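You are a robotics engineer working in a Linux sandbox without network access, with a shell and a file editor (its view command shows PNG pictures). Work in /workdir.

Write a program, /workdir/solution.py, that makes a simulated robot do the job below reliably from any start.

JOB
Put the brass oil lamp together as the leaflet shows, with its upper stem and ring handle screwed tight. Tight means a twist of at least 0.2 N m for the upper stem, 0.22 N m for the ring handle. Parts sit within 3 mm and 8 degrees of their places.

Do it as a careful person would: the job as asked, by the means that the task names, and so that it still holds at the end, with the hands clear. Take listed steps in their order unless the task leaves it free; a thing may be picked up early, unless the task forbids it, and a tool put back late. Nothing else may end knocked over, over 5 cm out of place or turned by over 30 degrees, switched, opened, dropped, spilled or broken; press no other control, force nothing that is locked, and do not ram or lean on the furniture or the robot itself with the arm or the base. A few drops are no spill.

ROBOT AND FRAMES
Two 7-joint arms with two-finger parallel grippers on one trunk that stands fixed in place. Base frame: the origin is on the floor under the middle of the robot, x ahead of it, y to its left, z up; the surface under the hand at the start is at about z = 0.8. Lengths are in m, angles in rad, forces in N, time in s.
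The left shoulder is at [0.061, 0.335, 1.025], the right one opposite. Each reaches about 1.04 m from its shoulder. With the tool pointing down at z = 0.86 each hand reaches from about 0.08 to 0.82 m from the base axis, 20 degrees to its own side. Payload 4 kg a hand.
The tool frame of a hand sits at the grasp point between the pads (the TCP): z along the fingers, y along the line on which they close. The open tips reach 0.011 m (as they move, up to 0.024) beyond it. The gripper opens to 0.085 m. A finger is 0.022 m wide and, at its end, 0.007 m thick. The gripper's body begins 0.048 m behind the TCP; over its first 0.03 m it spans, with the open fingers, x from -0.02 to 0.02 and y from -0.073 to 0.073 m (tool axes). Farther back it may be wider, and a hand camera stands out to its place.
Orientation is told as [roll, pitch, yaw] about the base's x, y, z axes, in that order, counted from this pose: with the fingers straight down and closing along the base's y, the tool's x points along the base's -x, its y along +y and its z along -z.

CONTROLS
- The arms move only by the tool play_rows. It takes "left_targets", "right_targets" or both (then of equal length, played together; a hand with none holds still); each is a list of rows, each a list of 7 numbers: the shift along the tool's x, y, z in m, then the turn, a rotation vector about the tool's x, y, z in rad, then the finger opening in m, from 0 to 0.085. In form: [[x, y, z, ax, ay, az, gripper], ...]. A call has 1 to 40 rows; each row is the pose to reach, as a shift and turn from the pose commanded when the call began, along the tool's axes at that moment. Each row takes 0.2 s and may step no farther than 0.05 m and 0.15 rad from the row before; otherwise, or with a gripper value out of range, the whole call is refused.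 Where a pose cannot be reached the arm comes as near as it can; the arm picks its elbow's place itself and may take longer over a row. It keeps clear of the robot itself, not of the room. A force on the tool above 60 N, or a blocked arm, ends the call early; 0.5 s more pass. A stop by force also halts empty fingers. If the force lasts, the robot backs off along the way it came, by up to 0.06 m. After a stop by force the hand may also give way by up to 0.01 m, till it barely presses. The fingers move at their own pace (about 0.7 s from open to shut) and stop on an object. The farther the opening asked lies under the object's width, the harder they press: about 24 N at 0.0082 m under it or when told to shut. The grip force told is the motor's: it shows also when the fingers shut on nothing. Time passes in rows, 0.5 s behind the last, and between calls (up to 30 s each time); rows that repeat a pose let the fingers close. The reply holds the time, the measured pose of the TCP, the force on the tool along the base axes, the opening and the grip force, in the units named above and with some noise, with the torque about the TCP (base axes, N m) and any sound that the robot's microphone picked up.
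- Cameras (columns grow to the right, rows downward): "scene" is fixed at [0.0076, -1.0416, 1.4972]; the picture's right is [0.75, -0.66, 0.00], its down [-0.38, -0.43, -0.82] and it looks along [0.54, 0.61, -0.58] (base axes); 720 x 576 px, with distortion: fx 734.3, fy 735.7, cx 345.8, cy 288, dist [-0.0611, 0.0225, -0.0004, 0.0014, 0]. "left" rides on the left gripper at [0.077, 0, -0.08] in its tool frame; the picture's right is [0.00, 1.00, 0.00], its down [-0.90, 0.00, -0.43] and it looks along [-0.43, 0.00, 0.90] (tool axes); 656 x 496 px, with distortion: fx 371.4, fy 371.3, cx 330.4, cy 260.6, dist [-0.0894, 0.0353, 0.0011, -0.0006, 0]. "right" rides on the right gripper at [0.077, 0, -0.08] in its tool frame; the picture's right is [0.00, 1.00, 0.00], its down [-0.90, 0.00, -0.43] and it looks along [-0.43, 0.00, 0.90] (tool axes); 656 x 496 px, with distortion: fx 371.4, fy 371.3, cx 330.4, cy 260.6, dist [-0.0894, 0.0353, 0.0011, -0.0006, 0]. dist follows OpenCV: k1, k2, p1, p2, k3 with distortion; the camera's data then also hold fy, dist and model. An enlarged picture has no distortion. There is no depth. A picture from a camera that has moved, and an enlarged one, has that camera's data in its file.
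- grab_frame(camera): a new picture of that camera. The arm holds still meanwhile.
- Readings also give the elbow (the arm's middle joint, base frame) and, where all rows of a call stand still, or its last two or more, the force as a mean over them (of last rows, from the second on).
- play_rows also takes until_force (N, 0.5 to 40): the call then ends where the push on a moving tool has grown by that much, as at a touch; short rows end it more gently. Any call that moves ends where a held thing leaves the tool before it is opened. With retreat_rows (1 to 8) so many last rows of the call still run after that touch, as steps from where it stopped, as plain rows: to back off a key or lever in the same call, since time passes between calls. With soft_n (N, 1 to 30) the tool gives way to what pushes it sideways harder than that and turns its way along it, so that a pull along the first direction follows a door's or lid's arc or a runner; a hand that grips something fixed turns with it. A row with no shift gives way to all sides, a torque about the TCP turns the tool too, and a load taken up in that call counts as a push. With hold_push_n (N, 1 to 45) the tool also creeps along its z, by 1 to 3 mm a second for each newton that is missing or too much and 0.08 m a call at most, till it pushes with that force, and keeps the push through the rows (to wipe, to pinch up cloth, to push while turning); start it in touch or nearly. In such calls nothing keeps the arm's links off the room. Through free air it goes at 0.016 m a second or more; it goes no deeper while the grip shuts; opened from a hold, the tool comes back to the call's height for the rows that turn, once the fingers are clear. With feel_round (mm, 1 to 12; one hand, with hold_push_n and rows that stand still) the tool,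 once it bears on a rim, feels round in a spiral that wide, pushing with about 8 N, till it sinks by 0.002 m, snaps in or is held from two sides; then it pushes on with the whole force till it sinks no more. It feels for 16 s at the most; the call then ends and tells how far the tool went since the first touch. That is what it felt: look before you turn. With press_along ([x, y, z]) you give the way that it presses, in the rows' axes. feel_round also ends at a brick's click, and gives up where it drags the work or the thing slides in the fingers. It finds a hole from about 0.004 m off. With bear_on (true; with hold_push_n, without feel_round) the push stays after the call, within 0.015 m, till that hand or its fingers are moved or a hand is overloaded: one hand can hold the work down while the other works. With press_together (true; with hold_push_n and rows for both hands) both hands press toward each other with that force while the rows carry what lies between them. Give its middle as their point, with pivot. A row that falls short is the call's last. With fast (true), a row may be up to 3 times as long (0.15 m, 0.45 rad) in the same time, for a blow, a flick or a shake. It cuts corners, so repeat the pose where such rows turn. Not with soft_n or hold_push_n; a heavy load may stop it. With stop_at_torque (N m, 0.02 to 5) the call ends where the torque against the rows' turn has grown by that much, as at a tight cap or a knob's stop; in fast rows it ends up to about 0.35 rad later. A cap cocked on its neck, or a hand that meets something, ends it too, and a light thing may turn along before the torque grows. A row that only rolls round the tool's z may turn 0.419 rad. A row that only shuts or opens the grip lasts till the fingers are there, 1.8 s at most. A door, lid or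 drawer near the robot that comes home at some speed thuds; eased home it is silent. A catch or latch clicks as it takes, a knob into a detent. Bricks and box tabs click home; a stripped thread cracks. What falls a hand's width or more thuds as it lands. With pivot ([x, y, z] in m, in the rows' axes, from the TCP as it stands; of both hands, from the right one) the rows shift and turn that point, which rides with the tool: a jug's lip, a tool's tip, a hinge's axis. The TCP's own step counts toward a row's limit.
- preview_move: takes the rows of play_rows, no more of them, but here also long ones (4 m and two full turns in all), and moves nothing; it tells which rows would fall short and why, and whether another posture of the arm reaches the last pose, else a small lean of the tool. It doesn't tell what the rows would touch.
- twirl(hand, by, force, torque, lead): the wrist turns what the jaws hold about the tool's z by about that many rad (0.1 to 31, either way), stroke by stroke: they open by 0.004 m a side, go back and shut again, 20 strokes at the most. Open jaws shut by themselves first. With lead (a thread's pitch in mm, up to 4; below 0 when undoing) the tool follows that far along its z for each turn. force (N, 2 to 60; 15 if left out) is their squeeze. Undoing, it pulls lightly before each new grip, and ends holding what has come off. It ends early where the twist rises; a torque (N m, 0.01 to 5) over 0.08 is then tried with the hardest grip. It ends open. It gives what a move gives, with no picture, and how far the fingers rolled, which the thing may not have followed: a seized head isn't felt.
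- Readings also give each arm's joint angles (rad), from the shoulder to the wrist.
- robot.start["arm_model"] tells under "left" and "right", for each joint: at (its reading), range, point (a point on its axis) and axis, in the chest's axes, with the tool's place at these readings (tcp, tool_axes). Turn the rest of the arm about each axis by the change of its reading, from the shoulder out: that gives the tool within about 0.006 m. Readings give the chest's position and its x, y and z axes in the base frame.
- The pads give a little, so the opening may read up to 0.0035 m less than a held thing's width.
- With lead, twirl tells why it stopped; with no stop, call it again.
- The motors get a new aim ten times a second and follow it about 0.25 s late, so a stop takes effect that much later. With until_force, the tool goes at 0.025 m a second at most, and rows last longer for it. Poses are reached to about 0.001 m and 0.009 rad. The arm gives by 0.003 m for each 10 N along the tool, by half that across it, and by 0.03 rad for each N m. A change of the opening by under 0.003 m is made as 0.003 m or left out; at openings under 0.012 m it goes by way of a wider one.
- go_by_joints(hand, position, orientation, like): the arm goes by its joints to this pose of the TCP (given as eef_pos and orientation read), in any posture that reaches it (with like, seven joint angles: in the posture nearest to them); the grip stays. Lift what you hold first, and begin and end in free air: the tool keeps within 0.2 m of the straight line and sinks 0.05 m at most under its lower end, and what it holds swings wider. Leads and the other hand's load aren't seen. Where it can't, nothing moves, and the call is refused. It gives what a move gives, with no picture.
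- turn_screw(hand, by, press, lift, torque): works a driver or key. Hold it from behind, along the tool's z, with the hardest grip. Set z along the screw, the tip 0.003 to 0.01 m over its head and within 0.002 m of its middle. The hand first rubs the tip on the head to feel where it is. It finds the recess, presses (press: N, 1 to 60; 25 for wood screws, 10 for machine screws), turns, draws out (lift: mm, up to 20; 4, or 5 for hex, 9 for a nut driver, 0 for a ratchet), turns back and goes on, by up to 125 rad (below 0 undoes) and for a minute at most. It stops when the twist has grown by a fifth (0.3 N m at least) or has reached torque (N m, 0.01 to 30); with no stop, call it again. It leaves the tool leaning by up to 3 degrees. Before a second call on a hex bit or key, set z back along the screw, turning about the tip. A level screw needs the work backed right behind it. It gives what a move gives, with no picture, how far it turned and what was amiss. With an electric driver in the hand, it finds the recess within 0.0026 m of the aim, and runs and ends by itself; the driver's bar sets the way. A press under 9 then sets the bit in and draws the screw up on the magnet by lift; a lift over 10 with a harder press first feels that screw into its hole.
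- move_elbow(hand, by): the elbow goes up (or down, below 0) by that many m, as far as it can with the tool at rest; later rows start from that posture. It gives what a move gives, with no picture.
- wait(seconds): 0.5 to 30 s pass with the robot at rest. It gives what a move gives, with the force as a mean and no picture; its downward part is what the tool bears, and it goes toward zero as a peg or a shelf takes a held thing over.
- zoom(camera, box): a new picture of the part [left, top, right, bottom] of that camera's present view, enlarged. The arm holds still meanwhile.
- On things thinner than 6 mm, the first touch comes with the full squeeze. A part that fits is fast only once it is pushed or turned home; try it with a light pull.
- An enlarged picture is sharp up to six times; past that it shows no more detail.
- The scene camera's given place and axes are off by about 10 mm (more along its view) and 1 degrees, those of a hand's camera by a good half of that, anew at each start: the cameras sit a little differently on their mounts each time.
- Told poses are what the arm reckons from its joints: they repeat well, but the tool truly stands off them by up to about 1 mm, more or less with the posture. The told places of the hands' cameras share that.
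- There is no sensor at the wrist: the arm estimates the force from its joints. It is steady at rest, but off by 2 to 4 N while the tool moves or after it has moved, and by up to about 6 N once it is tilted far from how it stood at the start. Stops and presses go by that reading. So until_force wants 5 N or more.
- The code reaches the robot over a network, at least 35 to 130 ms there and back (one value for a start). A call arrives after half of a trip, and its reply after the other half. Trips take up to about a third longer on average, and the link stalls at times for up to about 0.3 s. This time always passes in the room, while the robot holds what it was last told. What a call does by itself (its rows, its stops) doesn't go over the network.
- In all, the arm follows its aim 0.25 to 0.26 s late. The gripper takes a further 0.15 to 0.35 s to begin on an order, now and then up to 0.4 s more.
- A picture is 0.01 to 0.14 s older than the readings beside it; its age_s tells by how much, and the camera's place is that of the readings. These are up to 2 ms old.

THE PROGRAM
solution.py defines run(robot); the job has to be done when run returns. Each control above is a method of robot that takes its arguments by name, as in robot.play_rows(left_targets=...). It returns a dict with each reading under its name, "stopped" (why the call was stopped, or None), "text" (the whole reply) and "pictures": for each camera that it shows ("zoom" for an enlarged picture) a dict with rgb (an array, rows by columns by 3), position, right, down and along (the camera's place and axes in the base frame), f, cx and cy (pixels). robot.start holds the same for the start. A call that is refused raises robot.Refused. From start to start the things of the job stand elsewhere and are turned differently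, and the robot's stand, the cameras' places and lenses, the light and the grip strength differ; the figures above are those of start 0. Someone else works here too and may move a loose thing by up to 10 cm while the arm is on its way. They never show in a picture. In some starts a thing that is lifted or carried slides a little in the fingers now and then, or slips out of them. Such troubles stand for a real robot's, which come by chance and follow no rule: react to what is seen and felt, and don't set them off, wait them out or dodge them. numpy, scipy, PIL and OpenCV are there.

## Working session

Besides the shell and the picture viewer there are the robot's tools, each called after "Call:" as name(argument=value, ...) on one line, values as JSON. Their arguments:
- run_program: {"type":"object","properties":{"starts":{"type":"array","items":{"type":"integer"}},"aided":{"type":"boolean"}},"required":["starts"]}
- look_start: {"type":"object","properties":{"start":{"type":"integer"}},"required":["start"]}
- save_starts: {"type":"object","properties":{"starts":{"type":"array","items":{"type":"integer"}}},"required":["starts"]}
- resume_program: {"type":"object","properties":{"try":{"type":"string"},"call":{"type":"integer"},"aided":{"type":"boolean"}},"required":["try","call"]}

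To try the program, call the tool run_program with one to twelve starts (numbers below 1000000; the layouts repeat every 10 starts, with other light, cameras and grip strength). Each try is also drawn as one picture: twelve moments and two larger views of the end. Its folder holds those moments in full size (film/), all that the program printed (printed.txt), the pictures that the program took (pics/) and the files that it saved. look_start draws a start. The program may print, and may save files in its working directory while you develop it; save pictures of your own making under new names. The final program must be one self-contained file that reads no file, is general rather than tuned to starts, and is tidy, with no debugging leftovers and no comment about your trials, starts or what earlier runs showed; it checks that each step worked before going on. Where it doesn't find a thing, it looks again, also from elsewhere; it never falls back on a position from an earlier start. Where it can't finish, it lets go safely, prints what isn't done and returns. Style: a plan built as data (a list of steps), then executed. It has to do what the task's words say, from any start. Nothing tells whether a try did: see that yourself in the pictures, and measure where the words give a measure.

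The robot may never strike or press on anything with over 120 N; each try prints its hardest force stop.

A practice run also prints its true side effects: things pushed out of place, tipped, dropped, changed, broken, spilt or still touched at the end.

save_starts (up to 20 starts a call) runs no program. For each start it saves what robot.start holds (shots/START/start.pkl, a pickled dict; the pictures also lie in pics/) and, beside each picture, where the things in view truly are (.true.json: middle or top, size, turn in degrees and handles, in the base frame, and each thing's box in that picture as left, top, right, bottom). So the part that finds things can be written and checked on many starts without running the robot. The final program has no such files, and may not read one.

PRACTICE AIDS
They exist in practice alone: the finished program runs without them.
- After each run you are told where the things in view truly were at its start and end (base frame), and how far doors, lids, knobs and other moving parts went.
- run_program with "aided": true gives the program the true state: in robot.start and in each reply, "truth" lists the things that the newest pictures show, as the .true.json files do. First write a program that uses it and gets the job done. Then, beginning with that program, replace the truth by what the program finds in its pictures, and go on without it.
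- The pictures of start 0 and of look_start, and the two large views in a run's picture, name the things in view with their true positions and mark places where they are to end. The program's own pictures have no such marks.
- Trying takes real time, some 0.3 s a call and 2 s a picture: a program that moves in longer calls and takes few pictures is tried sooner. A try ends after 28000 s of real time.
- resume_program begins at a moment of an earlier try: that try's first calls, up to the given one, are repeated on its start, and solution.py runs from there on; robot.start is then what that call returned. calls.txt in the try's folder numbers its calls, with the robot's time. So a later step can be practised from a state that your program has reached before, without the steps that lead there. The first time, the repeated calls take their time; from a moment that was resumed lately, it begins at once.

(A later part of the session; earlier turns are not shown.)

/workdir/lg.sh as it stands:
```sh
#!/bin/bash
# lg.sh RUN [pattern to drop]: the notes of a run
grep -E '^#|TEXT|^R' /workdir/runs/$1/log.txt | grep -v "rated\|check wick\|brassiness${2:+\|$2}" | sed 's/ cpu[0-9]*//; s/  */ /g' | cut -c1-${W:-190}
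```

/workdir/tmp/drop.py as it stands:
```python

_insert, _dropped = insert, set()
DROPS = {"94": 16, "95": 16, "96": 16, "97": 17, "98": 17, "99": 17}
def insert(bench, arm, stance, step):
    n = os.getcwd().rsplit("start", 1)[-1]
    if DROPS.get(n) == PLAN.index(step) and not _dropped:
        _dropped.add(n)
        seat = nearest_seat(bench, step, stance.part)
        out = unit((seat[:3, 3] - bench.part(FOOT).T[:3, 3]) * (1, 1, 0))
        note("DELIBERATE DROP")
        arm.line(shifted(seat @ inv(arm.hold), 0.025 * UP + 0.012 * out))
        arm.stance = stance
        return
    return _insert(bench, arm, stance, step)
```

Call:
run_program(starts=[90,91,92,93,94,95,96,97,98,99])

```text
start 90: the program ran to its end; ended at 1803 s after 829 calls; force stops 0; side effects: none; picture: runs/051_start90/film.png
truly, at the start (base frame, m): lamp foot middle [0.65, -0.06, 0.886], turned -90.0 degrees; baluster middle [0.509, 0.169, 0.833], turned -5.0 degrees; drip pan middle [0.675, 0.24, 0.822], turned -90.0 degrees; brass bead middle [0.478, 0.046, 0.814], turned -65.0 degrees; oil font middle [0.66, 0.11, 0.834], turned -45.0 degrees; wick holder middle [0.52, 0.27, 0.822], turned -90.0 degrees; wick holder middle [0.52, 0.22, 0.822], turned -90.0 degrees; wick holder middle [0.57, 0.27, 0.822], turned -90.0 degrees; wick holder middle [0.57, 0.22, 0.822], turned -90.0 degrees; font lid middle [0.535, -0.095, 0.81], turned -62.0 degrees; shade bar middle [0.53, -0.261, 0.822], turned 30.0 degrees; fluted collar middle [0.646, -0.362, 0.82], turned 92.0 degrees; lamp shade middle [0.7, -0.22, 0.85], turned 0.0 degrees; lamp shade middle [0.7, -0.295, 0.85], turned 0.0 degrees; upper stem middle [0.708, -0.39, 0.826], turned 56.0 degrees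; ring handle middle [0.565, -0.351, 0.822], turned -12.0 degrees
truly, at the end (base frame, m): lamp foot middle [0.566, -0.035, 0.886], turned -60.0 degrees; baluster middle [0.509, 0.169, 0.833], turned -5.0 degrees; drip pan middle [0.675, 0.24, 0.822], turned -90.0 degrees; brass bead middle [0.478, 0.046, 0.814], turned -65.0 degrees; oil font middle [0.66, 0.11, 0.834], turned -45.0 degrees; wick holder middle [0.52, 0.27, 0.822], turned -90.0 degrees; wick holder middle [0.52, 0.219, 0.822], turned -83.0 degrees; wick holder middle [0.57, 0.27, 0.822], turned -90.0 degrees; wick holder middle [0.57, 0.22, 0.822], turned -90.0 degrees; font lid middle [0.571, 0.365, 0.81], turned 84.0 degrees; shade bar middle [0.53, -0.261, 0.822], turned 30.0 degrees; fluted collar middle [0.646, -0.362, 0.82], turned 92.0 degrees; lamp shade middle [0.7, -0.22, 0.85], turned 0.0 degrees; lamp shade middle [0.7, -0.295, 0.85], turned 0.0 degrees; upper stem middle [0.708, -0.39, 0.826], turned 56.0 degrees; ring handle middle [0.565, -0.351, 0.822], turned -12.0 degrees
Setback (mount the baluster): the wick holder is not where it was
Setback (mount the baluster): the wick holder is not where it was
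Setback (mount the baluster): the fingers missed the wick holder
Setback (mount the baluster): the fingers missed the wick holder
Setback (mount the baluster): the wick holder is not where it was
Setback (mount the baluster): the fingers missed the wick holder
Setback (mount the baluster): the wick holder is not where it was
Gave up: the wick holder is not where it was. Not done: mount the baluster; mount the drip pan; mount the brass bead; mount the oil font; mount the wick holder; mount the wick holder; mount the wick holder; mount the wick holder; mount the font lid; mount the upper stem; screw the upper stem; mount the shade bar; mount the fluted collar; mount the ring handle; screw the ring handle; mount the lamp shade; mount the lamp shade; finish.

start 91: the program ran to its end; ended at 1669 s after 904 calls; force stops 0; side effects: none; picture: runs/051_start91/film.png
truly, at the start (base frame, m): lamp foot middle [0.7, -0.01, 0.886], turned -90.0 degrees; baluster middle [0.585, 0.2, 0.833], turned -90.0 degrees; drip pan middle [0.68, 0.355, 0.821], turned -96.0 degrees; brass bead middle [0.562, 0.123, 0.823], turned -165.0 degrees; oil font middle [0.71, 0.16, 0.834], turned -45.0 degrees; wick holder middle [0.57, 0.32, 0.822], turned -90.0 degrees; wick holder middle [0.57, 0.27, 0.822], turned -90.0 degrees; wick holder middle [0.556, 0.382, 0.808], turned 177.0 degrees; wick holder middle [0.62, 0.27, 0.822], turned -90.0 degrees; font lid middle [0.605, -0.135, 0.824], turned 150.0 degrees; shade bar middle [0.666, -0.207, 0.822], turned -93.0 degrees; fluted collar middle [0.659, -0.338, 0.82], turned -157.0 degrees; lamp shade middle [0.752, -0.181, 0.85], turned -3.0 degrees; lamp shade middle [0.748, -0.256, 0.85], turned -3.0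 degrees; upper stem middle [0.567, -0.24, 0.826], turned 90.0 degrees; ring handle middle [0.711, -0.265, 0.822], turned -39.0 degrees
truly, at the end (base frame, m): lamp foot middle [0.589, -0.034, 0.886], turned -65.0 degrees; baluster middle [0.588, -0.035, 0.847], turned -89.0 degrees; drip pan middle [0.589, -0.034, 0.874], turned 171.0 degrees; brass bead middle [0.588, -0.034, 0.891], turned -158.0 degrees; oil font middle [0.588, -0.035, 0.92], turned -92.0 degrees; wick holder middle [0.531, -0.033, 0.946], turned -109.0 degrees; wick holder middle [0.646, -0.037, 0.946], turned -122.0 degrees; wick holder middle [0.59, 0.023, 0.946], turned 73.0 degrees; wick holder middle [0.586, -0.093, 0.946], turned -153.0 degrees; font lid middle [0.589, -0.035, 0.95], turned 147.0 degrees; shade bar middle [0.588, -0.035, 1.008], turned -92.0 degrees; fluted collar middle [0.589, -0.035, 1.02], turned -44.0 degrees; lamp shade middle [0.589, 0.021, 1.039], turned -92.0 degrees; lamp shade middle [0.586, -0.095, 1.039], turned -92.0 degrees; upper stem middle [0.589, -0.034, 0.998], turned -111.0 degrees; ring handle middle [0.589, -0.034, 1.053], turned -6.0 degrees
Setback (mount the brass bead): the brass bead slipped out of the fingers
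Setback (mount the ring handle): the fingers missed the ring handle
The lamp is together.

start 92: the program ran to its end; ended at 1396 s after 770 calls; force stops 0; side effects: none; picture: runs/051_start92/film.png
truly, at the start (base frame, m): lamp foot middle [0.712, -0.027, 0.886], turned -88.0 degrees; baluster middle [0.546, 0.218, 0.833], turned -37.0 degrees; drip pan middle [0.724, 0.28, 0.822], turned -91.0 degrees; brass bead middle [0.541, 0.101, 0.823], turned -112.0 degrees; oil font middle [0.708, 0.15, 0.834], turned -46.0 degrees; wick holder middle [0.547, 0.374, 0.808], turned -177.0 degrees; wick holder middle [0.569, 0.261, 0.822], turned -91.0 degrees; wick holder middle [0.619, 0.311, 0.822], turned -91.0 degrees; wick holder middle [0.619, 0.261, 0.822], turned -91.0 degrees; font lid middle [0.643, -0.223, 0.824], turned 75.0 degrees; shade bar middle [0.605, -0.043, 0.808], turned 65.0 degrees; fluted collar middle [0.705, -0.304, 0.82], turned -6.0 degrees; lamp shade middle [0.75, -0.17, 0.85], turned 0.0 degrees; lamp shade middle [0.75, -0.245, 0.85], turned 0.0 degrees; upper stem middle [0.836, -0.203, 0.812], turned -169.0 degrees; ring handle middle [0.692, -0.16, 0.822], turned -4.0 degrees
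truly, at the end (base frame, m): lamp foot middle [0.573, -0.038, 0.886], turned -64.0 degrees; baluster middle [0.573, -0.038, 0.847], turned -38.0 degrees; drip pan middle [0.573, -0.038, 0.874], turned -126.0 degrees; brass bead middle [0.573, -0.038, 0.891], turned -118.0 degrees; oil font middle [0.572, -0.038, 0.92], turned -104.0 degrees; wick holder middle [0.586, 0.018, 0.946], turned -59.0 degrees; wick holder middle [0.628, -0.052, 0.946], turned -97.0 degrees; wick holder middle [0.516, -0.024, 0.946], turned -76.0 degrees; wick holder middle [0.558, -0.094, 0.946], turned -114.0 degrees; font lid middle [0.572, -0.038, 0.95], turned 85.0 degrees; shade bar middle [0.572, -0.038, 1.008], turned 167.0 degrees; fluted collar middle [0.572, -0.038, 1.02], turned -18.0 degrees; lamp shade middle [0.629, -0.051, 1.039], turned -13.0 degrees; lamp shade middle [0.516, -0.025, 1.039], turned -13.0 degrees; upper stem middle [0.573, -0.038, 0.998], turned 103.0 degrees; ring handle middle [0.573, -0.038, 1.053], turned 166.0 degrees
The lamp is together.

start 93: the program ran to its end; ended at 1786 s after 939 calls; force stops 0; side effects: none; picture: runs/051_start93/film.png
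truly, at the start (base frame, m): lamp foot middle [0.674, -0.021, 0.886], turned -91.0 degrees; baluster middle [0.516, 0.234, 0.833], turned -18.0 degrees; drip pan middle [0.669, 0.339, 0.822], turned 178.0 degrees; brass bead middle [0.535, 0.135, 0.823], turned -90.0 degrees; oil font middle [0.666, 0.174, 0.834], turned 91.0 degrees; wick holder middle [0.52, 0.32, 0.822], turned -90.0 degrees; wick holder middle [0.539, 0.081, 0.818], turned -64.0 degrees; wick holder middle [0.55, 0.359, 0.818], turned 25.0 degrees; wick holder middle [0.482, 0.176, 0.818], turned 76.0 degrees; font lid middle [0.525, -0.146, 0.824], turned -67.0 degrees; shade bar middle [0.615, -0.2, 0.822], turned -90.0 degrees; fluted collar middle [0.621, -0.394, 0.806], turned 36.0 degrees; lamp shade middle [0.7, -0.17, 0.85], turned 0.0 degrees; lamp shade middle [0.7, -0.245, 0.85], turned 0.0 degrees; upper stem middle [0.736, -0.348, 0.828], turned -33.0 degrees; ring handle middle [0.559, -0.344, 0.821], turned 13.0 degrees
truly, at the end (base frame, m): lamp foot middle [0.559, -0.039, 0.886], turned -62.0 degrees; baluster middle [0.559, -0.039, 0.847], turned -8.0 degrees; drip pan middle [0.558, -0.039, 0.874], turned 113.0 degrees; brass bead middle [0.559, -0.038, 0.891], turned -61.0 degrees; oil font middle [0.559, -0.038, 0.92], turned 60.0 degrees; wick holder middle [0.508, -0.01, 0.946], turned -155.0 degrees; wick holder middle [0.53, -0.089, 0.946], turned -150.0 degrees; wick holder middle [0.609, -0.067, 0.946], turned -101.0 degrees; wick holder middle [0.587, 0.012, 0.946], turned -46.0 degrees; font lid middle [0.559, -0.039, 0.95], turned -157.0 degrees; shade bar middle [0.559, -0.039, 1.008], turned 150.0 degrees; fluted collar middle [0.558, -0.039, 1.02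], turned -51.0 degrees; lamp shade middle [0.608, -0.068, 1.039], turned -30.0 degrees; lamp shade middle [0.508, -0.009, 1.039], turned -30.0 degrees; upper stem middle [0.559, -0.039, 0.998], turned -141.0 degrees; ring handle middle [0.559, -0.039, 1.053], turned 120.0 degrees
Setback (mount the font lid): the font lid has slid in the fingers
Setback (screw the upper stem): not in its seat: wick holder, wick holder
The lamp is together.

start 94: the program ran to its end; ended at 3014 s after 1467 calls; force stops 0; side effects: none; picture: runs/051_start94/film.png
truly, at the start (base frame, m): lamp foot middle [0.699, -0.064, 0.886], turned -92.0 degrees; baluster middle [0.544, 0.227, 0.833], turned -55.0 degrees; drip pan middle [0.725, 0.24, 0.822], turned -90.0 degrees; brass bead middle [0.554, 0.136, 0.823], turned -3.0 degrees; oil font middle [0.71, 0.11, 0.834], turned -45.0 degrees; wick holder middle [0.57, 0.27, 0.822], turned -90.0 degrees; wick holder middle [0.564, 0.31, 0.818], turned -158.0 degrees; wick holder middle [0.62, 0.27, 0.822], turned -90.0 degrees; wick holder middle [0.62, 0.22, 0.822], turned -90.0 degrees; font lid middle [0.585, -0.205, 0.824], turned -90.0 degrees; shade bar middle [0.659, -0.288, 0.822], turned -178.0 degrees; fluted collar middle [0.578, -0.378, 0.82], turned -52.0 degrees; lamp shade middle [0.75, -0.22, 0.85], turned 0.0 degrees; lamp shade middle [0.75, -0.295, 0.85], turned 0.0 degrees; upper stem middle [0.785, -0.186, 0.826], turned -169.0 degrees; ring handle middle [0.639, -0.388, 0.822], turned -136.0 degrees
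truly, at the end (base frame, m): lamp foot middle [0.607, -0.089, 0.886], turned -82.0 degrees; baluster middle [0.607, -0.089, 0.847], turned 149.0 degrees; drip pan middle [0.607, -0.089, 0.874], turned 161.0 degrees; brass bead middle [0.607, -0.09, 0.891], turned 22.0 degrees; oil font middle [0.607, -0.09, 0.92], turned -29.0 degrees; wick holder middle [0.658, -0.117, 0.946], turned -58.0 degrees; wick holder middle [0.636, -0.039, 0.946], turned -123.0 degrees; wick holder middle [0.557, -0.062, 0.946], turned -81.0 degrees; wick holder middle [0.58, -0.14, 0.946], turned -109.0 degrees; font lid middle [0.608, -0.089, 0.95], turned -91.0 degrees; shade bar middle [0.607, -0.09, 1.008], turned 151.0 degrees; fluted collar middle [0.607, -0.09, 1.02], turned -95.0 degrees; lamp shade middle [0.661, -0.118, 0.836], turned -28.0 degrees; lamp shade middle [0.66, -0.119, 1.039], turned -29.0 degrees; upper stem middle [0.607, -0.089, 0.998], turned -171.0 degrees; ring handle middle [0.607, -0.089, 1.053], turned -174.0 degrees
truly, parts that move: monday lid of the morning pill box turns from 0 (shut) to 110 (open) degrees: -0 at the start, -0 to -0 on the way, -0 at the end; bread grater crank turns from 0 (shut) to 360 (open) degrees: 0 at the start, 0 to 0 on the way, 0 at the end
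Setback (mount the lamp shade): not in its seat: lamp shade
Setback (mount the lamp shade): the lamp shade is not to be seen
Setback (mount the lamp shade): the lamp shade is not to be seen
Setback (mount the lamp shade): the lamp shade is not to be seen
Setback (mount the lamp shade): the lamp shade is not to be seen
Setback (mount the lamp shade): the lamp shade is not to be seen
Setback (mount the lamp shade): the lamp shade is not to be seen
Setback (mount the lamp shade): the lamp shade is not to be seen
Gave up: the lamp shade is not to be seen. Not done: mount the lamp shade; finish.

start 95: the program ran to its end; ended at 3153 s after 1442 calls; force stops 0; side effects: none; picture: runs/051_start95/film.png
truly, at the start (base frame, m): lamp foot middle [0.645, 0.08, 0.886], turned -89.0 degrees; baluster middle [0.497, 0.307, 0.833], turned -112.0 degrees; drip pan middle [0.675, 0.39, 0.822], turned -90.0 degrees; brass bead middle [0.493, 0.247, 0.823], turned 118.0 degrees; oil font middle [0.66, 0.26, 0.834], turned -45.0 degrees; wick holder middle [0.52, 0.42, 0.822], turned -90.0 degrees; wick holder middle [0.52, 0.37, 0.822], turned -90.0 degrees; wick holder middle [0.503, 0.46, 0.818], turned -167.0 degrees; wick holder middle [0.57, 0.37, 0.822], turned -90.0 degrees; font lid middle [0.652, -0.049, 0.824], turned -100.0 degrees; shade bar middle [0.6, -0.169, 0.822], turned 81.0 degrees; fluted collar middle [0.562, -0.04, 0.82], turned -2.0 degrees; lamp shade middle [0.7, -0.07, 0.85], turned 0.0 degrees; lamp shade middle [0.7, -0.145, 0.85], turned 0.0 degrees; upper stem middle [0.501, -0.211, 0.826], turned -66.0 degrees; ring handle middle [0.545, -0.21, 0.842], turned -90.0 degrees
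truly, at the end (base frame, m): lamp foot middle [0.564, 0.095, 0.886], turned -104.0 degrees; baluster middle [0.564, 0.095, 0.847], turned -126.0 degrees; drip pan middle [0.563, 0.095, 0.874], turned 108.0 degrees; brass bead middle [0.564, 0.095, 0.891], turned 126.0 degrees; oil font middle [0.563, 0.095, 0.92], turned -29.0 degrees; wick holder middle [0.512, 0.123, 0.946], turned -164.0 degrees; wick holder middle [0.614, 0.067, 0.946], turned -157.0 degrees; wick holder middle [0.535, 0.044, 0.946], turned 120.0 degrees; wick holder middle [0.528, 0.09, 0.877], turned 176.0 degrees; font lid middle [0.563, 0.094, 0.95], turned -89.0 degrees; shade bar middle [0.6, -0.169, 0.822], turned 81.0 degrees; fluted collar middle [0.562, -0.04, 0.82], turned -2.0 degrees; lamp shade middle [0.7, -0.07, 0.85], turned 0.0 degrees; lamp shade middle [0.7, -0.145, 0.85], turned 0.0 degrees; upper stem middle [0.564, 0.095, 0.998], turned -157.0 degrees; ring handle middle [0.545, -0.21, 0.842], turned -90.0 degrees
truly, parts that move: churro maker crank turns from 0 (shut) to 360 (open) degrees: 0 at the start, 0 to 0 on the way, 0 at the end
Setback (screw the upper stem): not in its seat: wick holder, wick holder
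Setback (mount the wick holder): the wick holder is not to be seen
Setback (mount the wick holder): the wick holder is not to be seen
Setback (mount the wick holder): the wick holder is not to be seen
Setback (mount the wick holder): the wick holder is not to be seen
Setback (mount the wick holder): the wick holder is not to be seen
Setback (mount the wick holder): the wick holder is not to be seen
Setback (mount the wick holder): the wick holder is not to be seen
Gave up: the wick holder is not to be seen. Not done: mount the wick holder; screw the upper stem; mount the shade bar; mount the fluted collar; mount the ring handle; screw the ring handle; mount the lamp shade; mount the lamp shade; finish.

start 96: the program ran to its end; ended at 1746 s after 895 calls; force stops 0; side effects: none; picture: runs/051_start96/film.png
truly, at the start (base frame, m): lamp foot middle [0.7, 0.04, 0.886], turned -90.0 degrees; baluster middle [0.585, 0.25, 0.833], turned -90.0 degrees; drip pan middle [0.725, 0.34, 0.822], turned -90.0 degrees; brass bead middle [0.558, 0.171, 0.823], turned -17.0 degrees; oil font middle [0.71, 0.21, 0.834], turned -45.0 degrees; wick holder middle [0.566, 0.43, 0.808], turned -1.0 degrees; wick holder middle [0.531, 0.264, 0.818], turned 39.0 degrees; wick holder middle [0.532, 0.325, 0.818], turned -82.0 degrees; wick holder middle [0.62, 0.32, 0.822], turned -90.0 degrees; font lid middle [0.585, -0.041, 0.818], turned 131.0 degrees; shade bar middle [0.703, -0.145, 0.822], turned 102.0 degrees; fluted collar middle [0.615, -0.123, 0.82], turned -20.0 degrees; lamp shade middle [0.75, -0.12, 0.85], turned 0.0 degrees; lamp shade middle [0.75, -0.195, 0.85], turned 0.0 degrees; upper stem middle [0.774, -0.291, 0.826], turned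 78.0 degrees; ring handle middle [0.694, -0.277, 0.822], turned -94.0 degrees
truly, at the end (base frame, m): lamp foot middle [0.609, 0.071, 0.886], turned -108.0 degrees; baluster middle [0.609, 0.071, 0.847], turned 112.0 degrees; drip pan middle [0.609, 0.071, 0.874], turned -111.0 degrees; brass bead middle [0.609, 0.071, 0.891], turned 14.0 degrees; oil font middle [0.609, 0.07, 0.92], turned -106.0 degrees; wick holder middle [0.625, 0.126, 0.946], turned -136.0 degrees; wick holder middle [0.664, 0.054, 0.946], turned -7.0 degrees; wick holder middle [0.593, 0.015, 0.946], turned -147.0 degrees; wick holder middle [0.554, 0.086, 0.946], turned 173.0 degrees; font lid middle [0.61, 0.071, 0.95], turned 51.0 degrees; shade bar middle [0.608, 0.071, 1.008], turned 164.0 degrees; fluted collar middle [0.609, 0.071, 1.02], turned -94.0 degrees; lamp shade middle [0.665, 0.055, 1.039], turned -16.0 degrees; lamp shade middle [0.715, 0.057, 0.802], turned -61.0 degrees; upper stem middle [0.609, 0.071, 0.998], turned -160.0 degrees; ring handle middle [0.609, 0.071, 1.053], turned 66.0 degrees
Setback (mount the oil font): the oil font has slid in the fingers
Setback (mount the upper stem): the upper stem has slid in the fingers
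Setback (mount the lamp shade): not in its seat: lamp shade
Setback (mount the lamp shade): the lamp shade is not where it was
Setback (mount the lamp shade): there is no way to bring the lamp shade to its place
Setback (mount the lamp shade): there is no way to bring the lamp shade to its place
Setback (mount the lamp shade): there is no way to bring the lamp shade to its place
Setback (mount the lamp shade): there is no way to bring the lamp shade to its place
Setback (mount the lamp shade): there is no way to bring the lamp shade to its place
Setback (mount the lamp shade): there is no way to bring the lamp shade to its place
Setback (mount the lamp shade): there is no way to bring the lamp shade to its place
Gave up: there is no way to bring the lamp shade to its place. Not done: mount the lamp shade; finish.

start 97: the program ran to its end; ended at 3594 s after 1743 calls; force stops 0; side effects: none; picture: runs/051_start97/film.png
truly, at the start (base frame, m): lamp foot middle [0.65, -0.017, 0.886], turned -88.0 degrees; baluster middle [0.566, 0.268, 0.833], turned -139.0 degrees; drip pan middle [0.728, 0.341, 0.822], turned -26.0 degrees; brass bead middle [0.542, 0.172, 0.823], turned -68.0 degrees; oil font middle [0.71, 0.16, 0.834], turned -45.0 degrees; wick holder middle [0.57, 0.32, 0.822], turned -90.0 degrees; wick holder middle [0.532, 0.355, 0.818], turned 102.0 degrees; wick holder middle [0.62, 0.32, 0.822], turned -90.0 degrees; wick holder middle [0.58, 0.082, 0.818], turned -76.0 degrees; font lid middle [0.688, -0.202, 0.824], turned -107.0 degrees; shade bar middle [0.678, -0.295, 0.822], turned -172.0 degrees; fluted collar middle [0.724, -0.123, 0.82], turned 168.0 degrees; lamp shade middle [0.757, -0.168, 0.85], turned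 0.0 degrees; lamp shade middle [0.757, -0.243, 0.85], turned 0.0 degrees; upper stem middle [0.786, -0.378, 0.812], turned -79.0 degrees; ring handle middle [0.603, -0.367, 0.817], turned 57.0 degrees
truly, at the end (base frame, m): lamp foot middle [0.6, -0.032, 0.886], turned -56.0 degrees; baluster middle [0.6, -0.032, 0.847], turned 96.0 degrees; drip pan middle [0.599, -0.032, 0.874], turned -92.0 degrees; brass bead middle [0.6, -0.031, 0.891], turned -46.0 degrees; oil font middle [0.6, -0.032, 0.92], turned -90.0 degrees; wick holder middle [0.542, -0.032, 0.946], turned -120.0 degrees; wick holder middle [0.6, 0.027, 0.946], turned 77.0 degrees; wick holder middle [0.657, -0.032, 0.946], turned -80.0 degrees; wick holder middle [0.599, -0.089, 0.946], turned -47.0 degrees; font lid middle [0.599, -0.032, 0.95], turned -99.0 degrees; shade bar middle [0.599, -0.032, 1.008], turned -90.0 degrees; fluted collar middle [0.6, -0.032, 1.02], turned -109.0 degrees; lamp shade middle [0.599, -0.09, 1.039], turned -90.0 degrees; lamp shade middle [0.599, 0.028, 1.039], turned 90.0 degrees; upper stem middle [0.6, -0.032, 0.998], turned -148.0 degrees; ring handle middle [0.6, -0.032, 1.053], turned 96.0 degrees
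truly, parts that move: churro maker crank turns from 0 (shut) to 360 (open) degrees: 0 at the start, 0 to 0 on the way, 0 at the end; monday lid of the morning pill box turns from 0 (shut) to 110 (open) degrees: -0 at the start, -0 to -0 on the way, -0 at the end
Setback (stand the lamp foot): the right arm fell short
Setback (stand the lamp foot): not in its seat: lamp foot
Setback (mount the baluster): the baluster slipped out of the fingers
Setback (mount the upper stem): the fingers met something on the way to the upper stem
Setback (mount the upper stem): the fingers met something on the way to the upper stem
Setback (mount the upper stem): the upper stem slipped out of the fingers
Setback (mount the upper stem): the upper stem is not to be seen
Setback (mount the ring handle): the upper stem is not where it was
Setback (screw the ring handle): the shade bar is not where it was
Setback (mount the lamp shade): the lamp shade slipped out of the fingers
Setback (mount the lamp shade): not in its seat: lamp shade
Setback (mount the lamp shade): the fingers missed the lamp shade
Setback (mount the lamp shade): the fingers missed the lamp shade
Setback (mount the lamp shade): the fingers missed the lamp shade
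Setback (mount the lamp shade): the fingers missed the lamp shade
The lamp is together.

start 98: the program ran to its end; ended at 2951 s after 1439 calls; force stops 0; side effects: none; picture: runs/051_start98/film.png
truly, at the start (base frame, m): lamp foot middle [0.69, 0.073, 0.886], turned -91.0 degrees; baluster middle [0.584, 0.309, 0.833], turned 70.0 degrees; drip pan middle [0.717, 0.381, 0.822], turned -94.0 degrees; brass bead middle [0.532, 0.236, 0.823], turned -162.0 degrees; oil font middle [0.698, 0.228, 0.834], turned -3.0 degrees; wick holder middle [0.565, 0.421, 0.822], turned -94.0 degrees; wick holder middle [0.561, 0.371, 0.822], turned -94.0 degrees; wick holder middle [0.615, 0.418, 0.822], turned -94.0 degrees; wick holder middle [0.611, 0.368, 0.822], turned -94.0 degrees; font lid middle [0.609, -0.136, 0.824], turned 97.0 degrees; shade bar middle [0.58, -0.029, 0.822], turned 84.0 degrees; fluted collar middle [0.604, -0.269, 0.811], turned 127.0 degrees; lamp shade middle [0.75, -0.07, 0.85], turned 0.0 degrees; lamp shade middle [0.75, -0.145, 0.85], turned 0.0 degrees; upper stem middle [0.784, -0.226, 0.828], turned -33.0 degrees; ring handle middle [0.665, -0.228, 0.822], turned -77.0 degrees
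truly, at the end (base frame, m): lamp foot middle [0.609, 0.119, 0.886], turned -98.0 degrees; baluster middle [0.609, 0.119, 0.847], turned 163.0 degrees; drip pan middle [0.609, 0.119, 0.874], turned 171.0 degrees; brass bead middle [0.609, 0.119, 0.891], turned -133.0 degrees; oil font middle [0.609, 0.119, 0.92], turned -15.0 degrees; wick holder middle [0.594, 0.064, 0.946], turned -78.0 degrees; wick holder middle [0.624, 0.176, 0.946], turned -108.0 degrees; wick holder middle [0.553, 0.135, 0.946], turned -100.0 degrees; wick holder middle [0.664, 0.104, 0.946], turned -78.0 degrees; font lid middle [0.608, 0.12, 0.95], turned 104.0 degrees; shade bar middle [0.609, 0.12, 1.008], turned 164.0 degrees; fluted collar middle [0.609, 0.12, 1.02], turned -125.0 degrees; lamp shade middle [0.665, 0.104, 1.039], turned -16.0 degrees; lamp shade middle [0.959, 0.318, 0.802], turned -63.0 degrees; upper stem middle [0.609, 0.119, 0.998], turned -109.0 degrees; ring handle middle [0.609, 0.119, 1.053], turned 97.0 degrees
Setback (mount the baluster): the baluster is not where it was
Setback (mount the shade bar): the shade bar slipped out of the fingers
Setback (mount the lamp shade): not in its seat: lamp shade
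Setback (mount the lamp shade): the lamp shade is not where it was
Setback (mount the lamp shade): the lamp shade is not to be seen
Setback (mount the lamp shade): the lamp shade is not where it was
Setback (mount the lamp shade): the lamp shade slipped out of the fingers
Setback (mount the lamp shade): the lamp shade is not to be seen
Setback (mount the lamp shade): the lamp shade is not to be seen
Gave up: the lamp shade is not to be seen. Not done: mount the lamp shade; finish.

start 99: the program ran to its end; ended at 3564 s after 1662 calls; force stops 0; side effects: velon shade0 on the floor; picture: runs/051_start99/film.png
truly, at the start (base frame, m): lamp foot middle [0.686, 0.033, 0.886], turned -84.0 degrees; baluster middle [0.509, 0.254, 0.833], turned 113.0 degrees; drip pan middle [0.675, 0.34, 0.822], turned -90.0 degrees; brass bead middle [0.524, 0.19, 0.823], turned 115.0 degrees; oil font middle [0.66, 0.21, 0.834], turned -45.0 degrees; wick holder middle [0.482, 0.348, 0.818], turned -110.0 degrees; wick holder middle [0.52, 0.32, 0.822], turned -90.0 degrees; wick holder middle [0.57, 0.37, 0.822], turned -90.0 degrees; wick holder middle [0.57, 0.32, 0.822], turned -90.0 degrees; font lid middle [0.53, -0.075, 0.824], turned 36.0 degrees; shade bar middle [0.655, -0.146, 0.822], turned -94.0 degrees; fluted collar middle [0.589, -0.322, 0.81], turned 85.0 degrees; lamp shade middle [0.7, -0.12, 0.85], turned 0.0 degrees; lamp shade middle [0.7, -0.195, 0.85], turned 0.0 degrees; upper stem middle [0.776, -0.191, 0.812], turned -7.0 degrees; ring handle middle [0.647, -0.248, 0.822], turned 175.0 degrees
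truly, at the end (base frame, m): lamp foot middle [0.557, 0.071, 0.886], turned -27.0 degrees; baluster middle [0.558, 0.07, 0.847], turned 41.0 degrees; drip pan middle [0.557, 0.071, 0.874], turned -97.0 degrees; brass bead middle [0.558, 0.071, 0.891], turned -165.0 degrees; oil font middle [0.558, 0.071, 0.92], turned -71.0 degrees; wick holder middle [0.539, 0.126, 0.946], turned -103.0 degrees; wick holder middle [0.613, 0.09, 0.946], turned -106.0 degrees; wick holder middle [0.576, 0.016, 0.946], turned 3.0 degrees; wick holder middle [0.503, 0.052, 0.946], turned -97.0 degrees; font lid middle [0.557, 0.071, 0.95], turned 41.0 degrees; shade bar middle [0.558, 0.071, 1.008], turned -70.0 degrees; fluted collar middle [0.557, 0.071, 1.02], turned -78.0 degrees; lamp shade middle [-0.06, 0.729, 0.002], turned 15.0 degrees; lamp shade middle [0.577, 0.017, 1.039], turned -71.0 degrees; upper stem middle [0.557, 0.071, 0.998], turned 47.0 degrees; ring handle middle [0.557, 0.071, 1.053], turned 152.0 degrees
Setback (stand the lamp foot): the left arm fell short
Setback (stand the lamp foot): the left arm fell short
Setback (stand the lamp foot): the left arm fell short
Setback (stand the lamp foot): the left arm fell short
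Setback (stand the lamp foot): the left arm fell short
Setback (stand the lamp foot): the left arm fell short
Setback (mount the font lid): the font lid has slid in the fingers
Setback (mount the upper stem): not in its seat: wick holder, wick holder
Setback (mount the lamp shade): not in its seat: lamp shade
Setback (mount the lamp shade): the lamp shade is not to be seen
Setback (mount the lamp shade): the lamp shade is not to be seen
Setback (mount the lamp shade): the lamp shade is not to be seen
Setback (mount the lamp shade): the lamp shade is not to be seen
Setback (mount the lamp shade): the lamp shade is not to be seen
Setback (mount the lamp shade): the lamp shade is not to be seen
Gave up: the lamp shade is not to be seen. Not done: mount the lamp shade; finish.
```

```bash
cd /workdir
./lg.sh 051_start90 | cut -c1-220 | head -120
```

```text
# 75 pads left 0.66 [ 4.3 -0.39 -0.12]
# 75 pads right 0.76 [0.72 0.4 0.2 ]
# 75 pads left 0.68 [-0.09 0. 0.01]
# 75 pads right 0.76 [ 0.03 0. -0.01]
# 75 sites 17 (lamp foot oil font drip pan shade bar lamp shade lamp shade font lid upper stem ring handle baluster brass bead fluted collar wick holder wick holder wick holder wick holder)
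# 148 sites 3 (baluster wick holder)
# 169 sites 2 (baluster)
# 187 sites 2 (baluster)
# 202 CHECKPOINT survey
# 202 spot [565.98 -35. 800.37] [650.82 -59.02 799.61] (-0.00 0.45)
# 202 plan font lid 24 4 left 1.60 w20 | tilt 25 az -85 camz 0.42 open 38 c 0.19 | tilt 25 az 60 camz 0.42 open 38 c 0.86
# 210 pick font lid left [0.89] [249.] [-1.14 0.02 0.06] 0.00
# 213 gripped 19.20 20.00 20.5
# 220 sites 1 (font lid baluster)
# 228 sites 1 (font lid baluster)
# 232 plan lamp foot 24 1 right 0.40 w8 | tilt 35 az 50 camz 0.57 open 26 c 0.16 | tilt 35 az 75 camz 0.57 open 26 c 0.20
# 239 pick lamp foot right [0.84] [391.] [-1.11 -0.68 0.01] 0.00
# 242 gripped 8.10 7.80 20.4
# 251 slid [-0.84 -0.19 0. ]
# 251 check lamp foot [0.34 0.9 ] [624. 391.] [-0.02 -0. 0.37] [0. 0. 0.]
# 251 CHECKPOINT s0
# 292 sites 7 (font lid baluster wick holder wick holder wick holder wick holder)
# 323 sites 2 (font lid)
# 340 sites 2 (font lid)
# 350 sites 2 (font lid)
# 367 plan baluster 24 1 None
# 367 plan baluster 24 4 None
# 367 plan baluster 1 4 None
# 367 plan wick holder 24 4 left 9.62 w16 | tilt 45 az -84 camz -0.71 open 34 c 1.12 | tilt 45 az 120 camz 0.71 open 34 c 6.75
# 367 plan wick holder 1 4 left 9.62 w16 | tilt 45 az -84 camz -0.71 open 34 c 1.12 | tilt 45 az 120 camz 0.71 open 34 c 6.75
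# 374 pick wick holder left [0.36] [85.] [ 0.04 1.91 -0.03] -0.00
# 374 SETBACK mount the baluster the wick holder is not where it was
# 374 CHECKPOINT trouble
# 416 sites 6 (font lid wick holder wick holder wick holder wick holder)
# 446 plan baluster 24 1 None
# 446 plan baluster 24 4 None
# 446 plan baluster 1 4 None
# 446 plan wick holder 24 4 left 9.68 w16 | tilt 35 az -85 camz -0.57 open 34 c 0.53 | tilt 55 az 30 camz 0.82 open 34 c 7.16
# 446 plan wick holder 1 4 left 9.68 w16 | tilt 35 az -85 camz -0.57 open 34 c 0.53 | tilt 55 az 30 camz 0.82 open 34 c 7.16
# 451 pick wick holder left [0.4] [99.] [-1.83 1.17 -0.02] -0.00
# 451 SETBACK mount the baluster the wick holder is not where it was
# 451 CHECKPOINT trouble
# 492 sites 5 (wick holder wick holder wick holder wick holder)
# 519 plan baluster 24 1 None
# 519 plan baluster 24 4 None
# 519 plan baluster 1 4 None
# 519 plan wick holder 24 4 left 14.01 w16 | tilt 35 az -84 camz -0.57 open 34 c 0.67 | tilt 55 az 30 camz 0.82 open 34 c 7.16
# 519 plan wick holder 1 4 left 10.03 w15 | tilt 43 az -85 camz 0.68 open 33 c 0.97 | tilt 47 az 31 camz -0.74 open 33 c 6.64
# 525 pick wick holder left [0.76] [89.] [-1.74 0.5 -0.01] -0.00
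# 528 gripped 6.90 15.41 21.2
# 528 SETBACK mount the baluster the fingers missed the wick holder
# 528 CHECKPOINT trouble
# 571 sites 5 (wick holder wick holder wick holder wick holder)
# 597 plan baluster 24 1 None
# 597 plan baluster 24 4 None
# 597 plan baluster 1 4 None
# 597 plan wick holder 24 4 left 13.86 w16 | tilt 35 az -85 camz -0.57 open 34 c 0.50 | tilt 55 az 30 camz 0.82 open 34 c 7.18
# 597 plan wick holder 1 4 left 10.28 w15 | tilt 43 az -85 camz 0.68 open 33 c 1.09 | tilt 47 az 30 camz -0.74 open 33 c 6.55
# 602 pick wick holder left [0.76] [91.] [-0.06 -0.73 -0.01] 0.00
# 605 gripped 6.90 15.40 20.6
# 605 SETBACK mount the baluster the fingers missed the wick holder
# 605 CHECKPOINT trouble
# 648 sites 5 (wick holder wick holder wick holder wick holder)
# 675 plan baluster 24 1 None
# 675 plan baluster 24 4 None
# 675 plan baluster 1 4 None
# 675 plan wick holder 24 4 left 13.90 w16 | tilt 35 az -85 camz -0.57 open 34 c 0.55 | tilt 55 az 30 camz 0.82 open 34 c 7.16
# 675 plan wick holder 1 4 left 13.90 w16 | tilt 35 az -85 camz -0.57 open 34 c 0.55 | tilt 55 az 30 camz 0.82 open 34 c 7.16
# 680 pick wick holder left [0.37] [97.] [-1.63 2.74 -0.03] -0.00
# 680 SETBACK mount the baluster the wick holder is not where it was
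# 680 CHECKPOINT trouble
# 721 sites 5 (wick holder wick holder wick holder wick holder)
# 747 plan baluster 24 1 None
# 747 plan baluster 24 4 None
# 747 plan baluster 1 4 None
# 747 plan wick holder 24 4 left 25.35 w16 | tilt 35 az -84 camz -0.57 open 34 c 0.59 | tilt 55 az 30 camz 0.82 open 34 c 7.18
# 747 plan wick holder 1 4 left 14.58 w15 | tilt 43 az -85 camz 0.68 open 33 c 1.09 | tilt 47 az 31 camz -0.74 open 33 c 6.58
# 752 pick wick holder left [0.76] [91.] [-0.17 -0.95 -0.01] 0.00
# 755 gripped 6.90 15.40 21.1
# 755 SETBACK mount the baluster the fingers missed the wick holder
# 755 CHECKPOINT trouble
# 798 sites 5 (wick holder wick holder wick holder wick holder)
# 824 plan baluster 24 1 None
# 824 plan baluster 24 4 None
# 824 plan baluster 1 4 None
# 824 plan wick holder 24 4 left 25.12 w16 | tilt 35 az -87 camz -0.57 open 34 c 0.35 | tilt 55 az 30 camz 0.82 open 34 c 7.18
# 824 plan wick holder 1 4 left 25.12 w16 | tilt 35 az -87 camz -0.57 open 34 c 0.35 | tilt 55 az 30 camz 0.82 open 34 c 7.18
# 828 pick wick holder left [0.38] [94.] [-0.38 2.01 -0.03] -0.00
# 828 SETBACK mount the baluster the wick holder is not where it was
# 828 CHECKPOINT trouble
```

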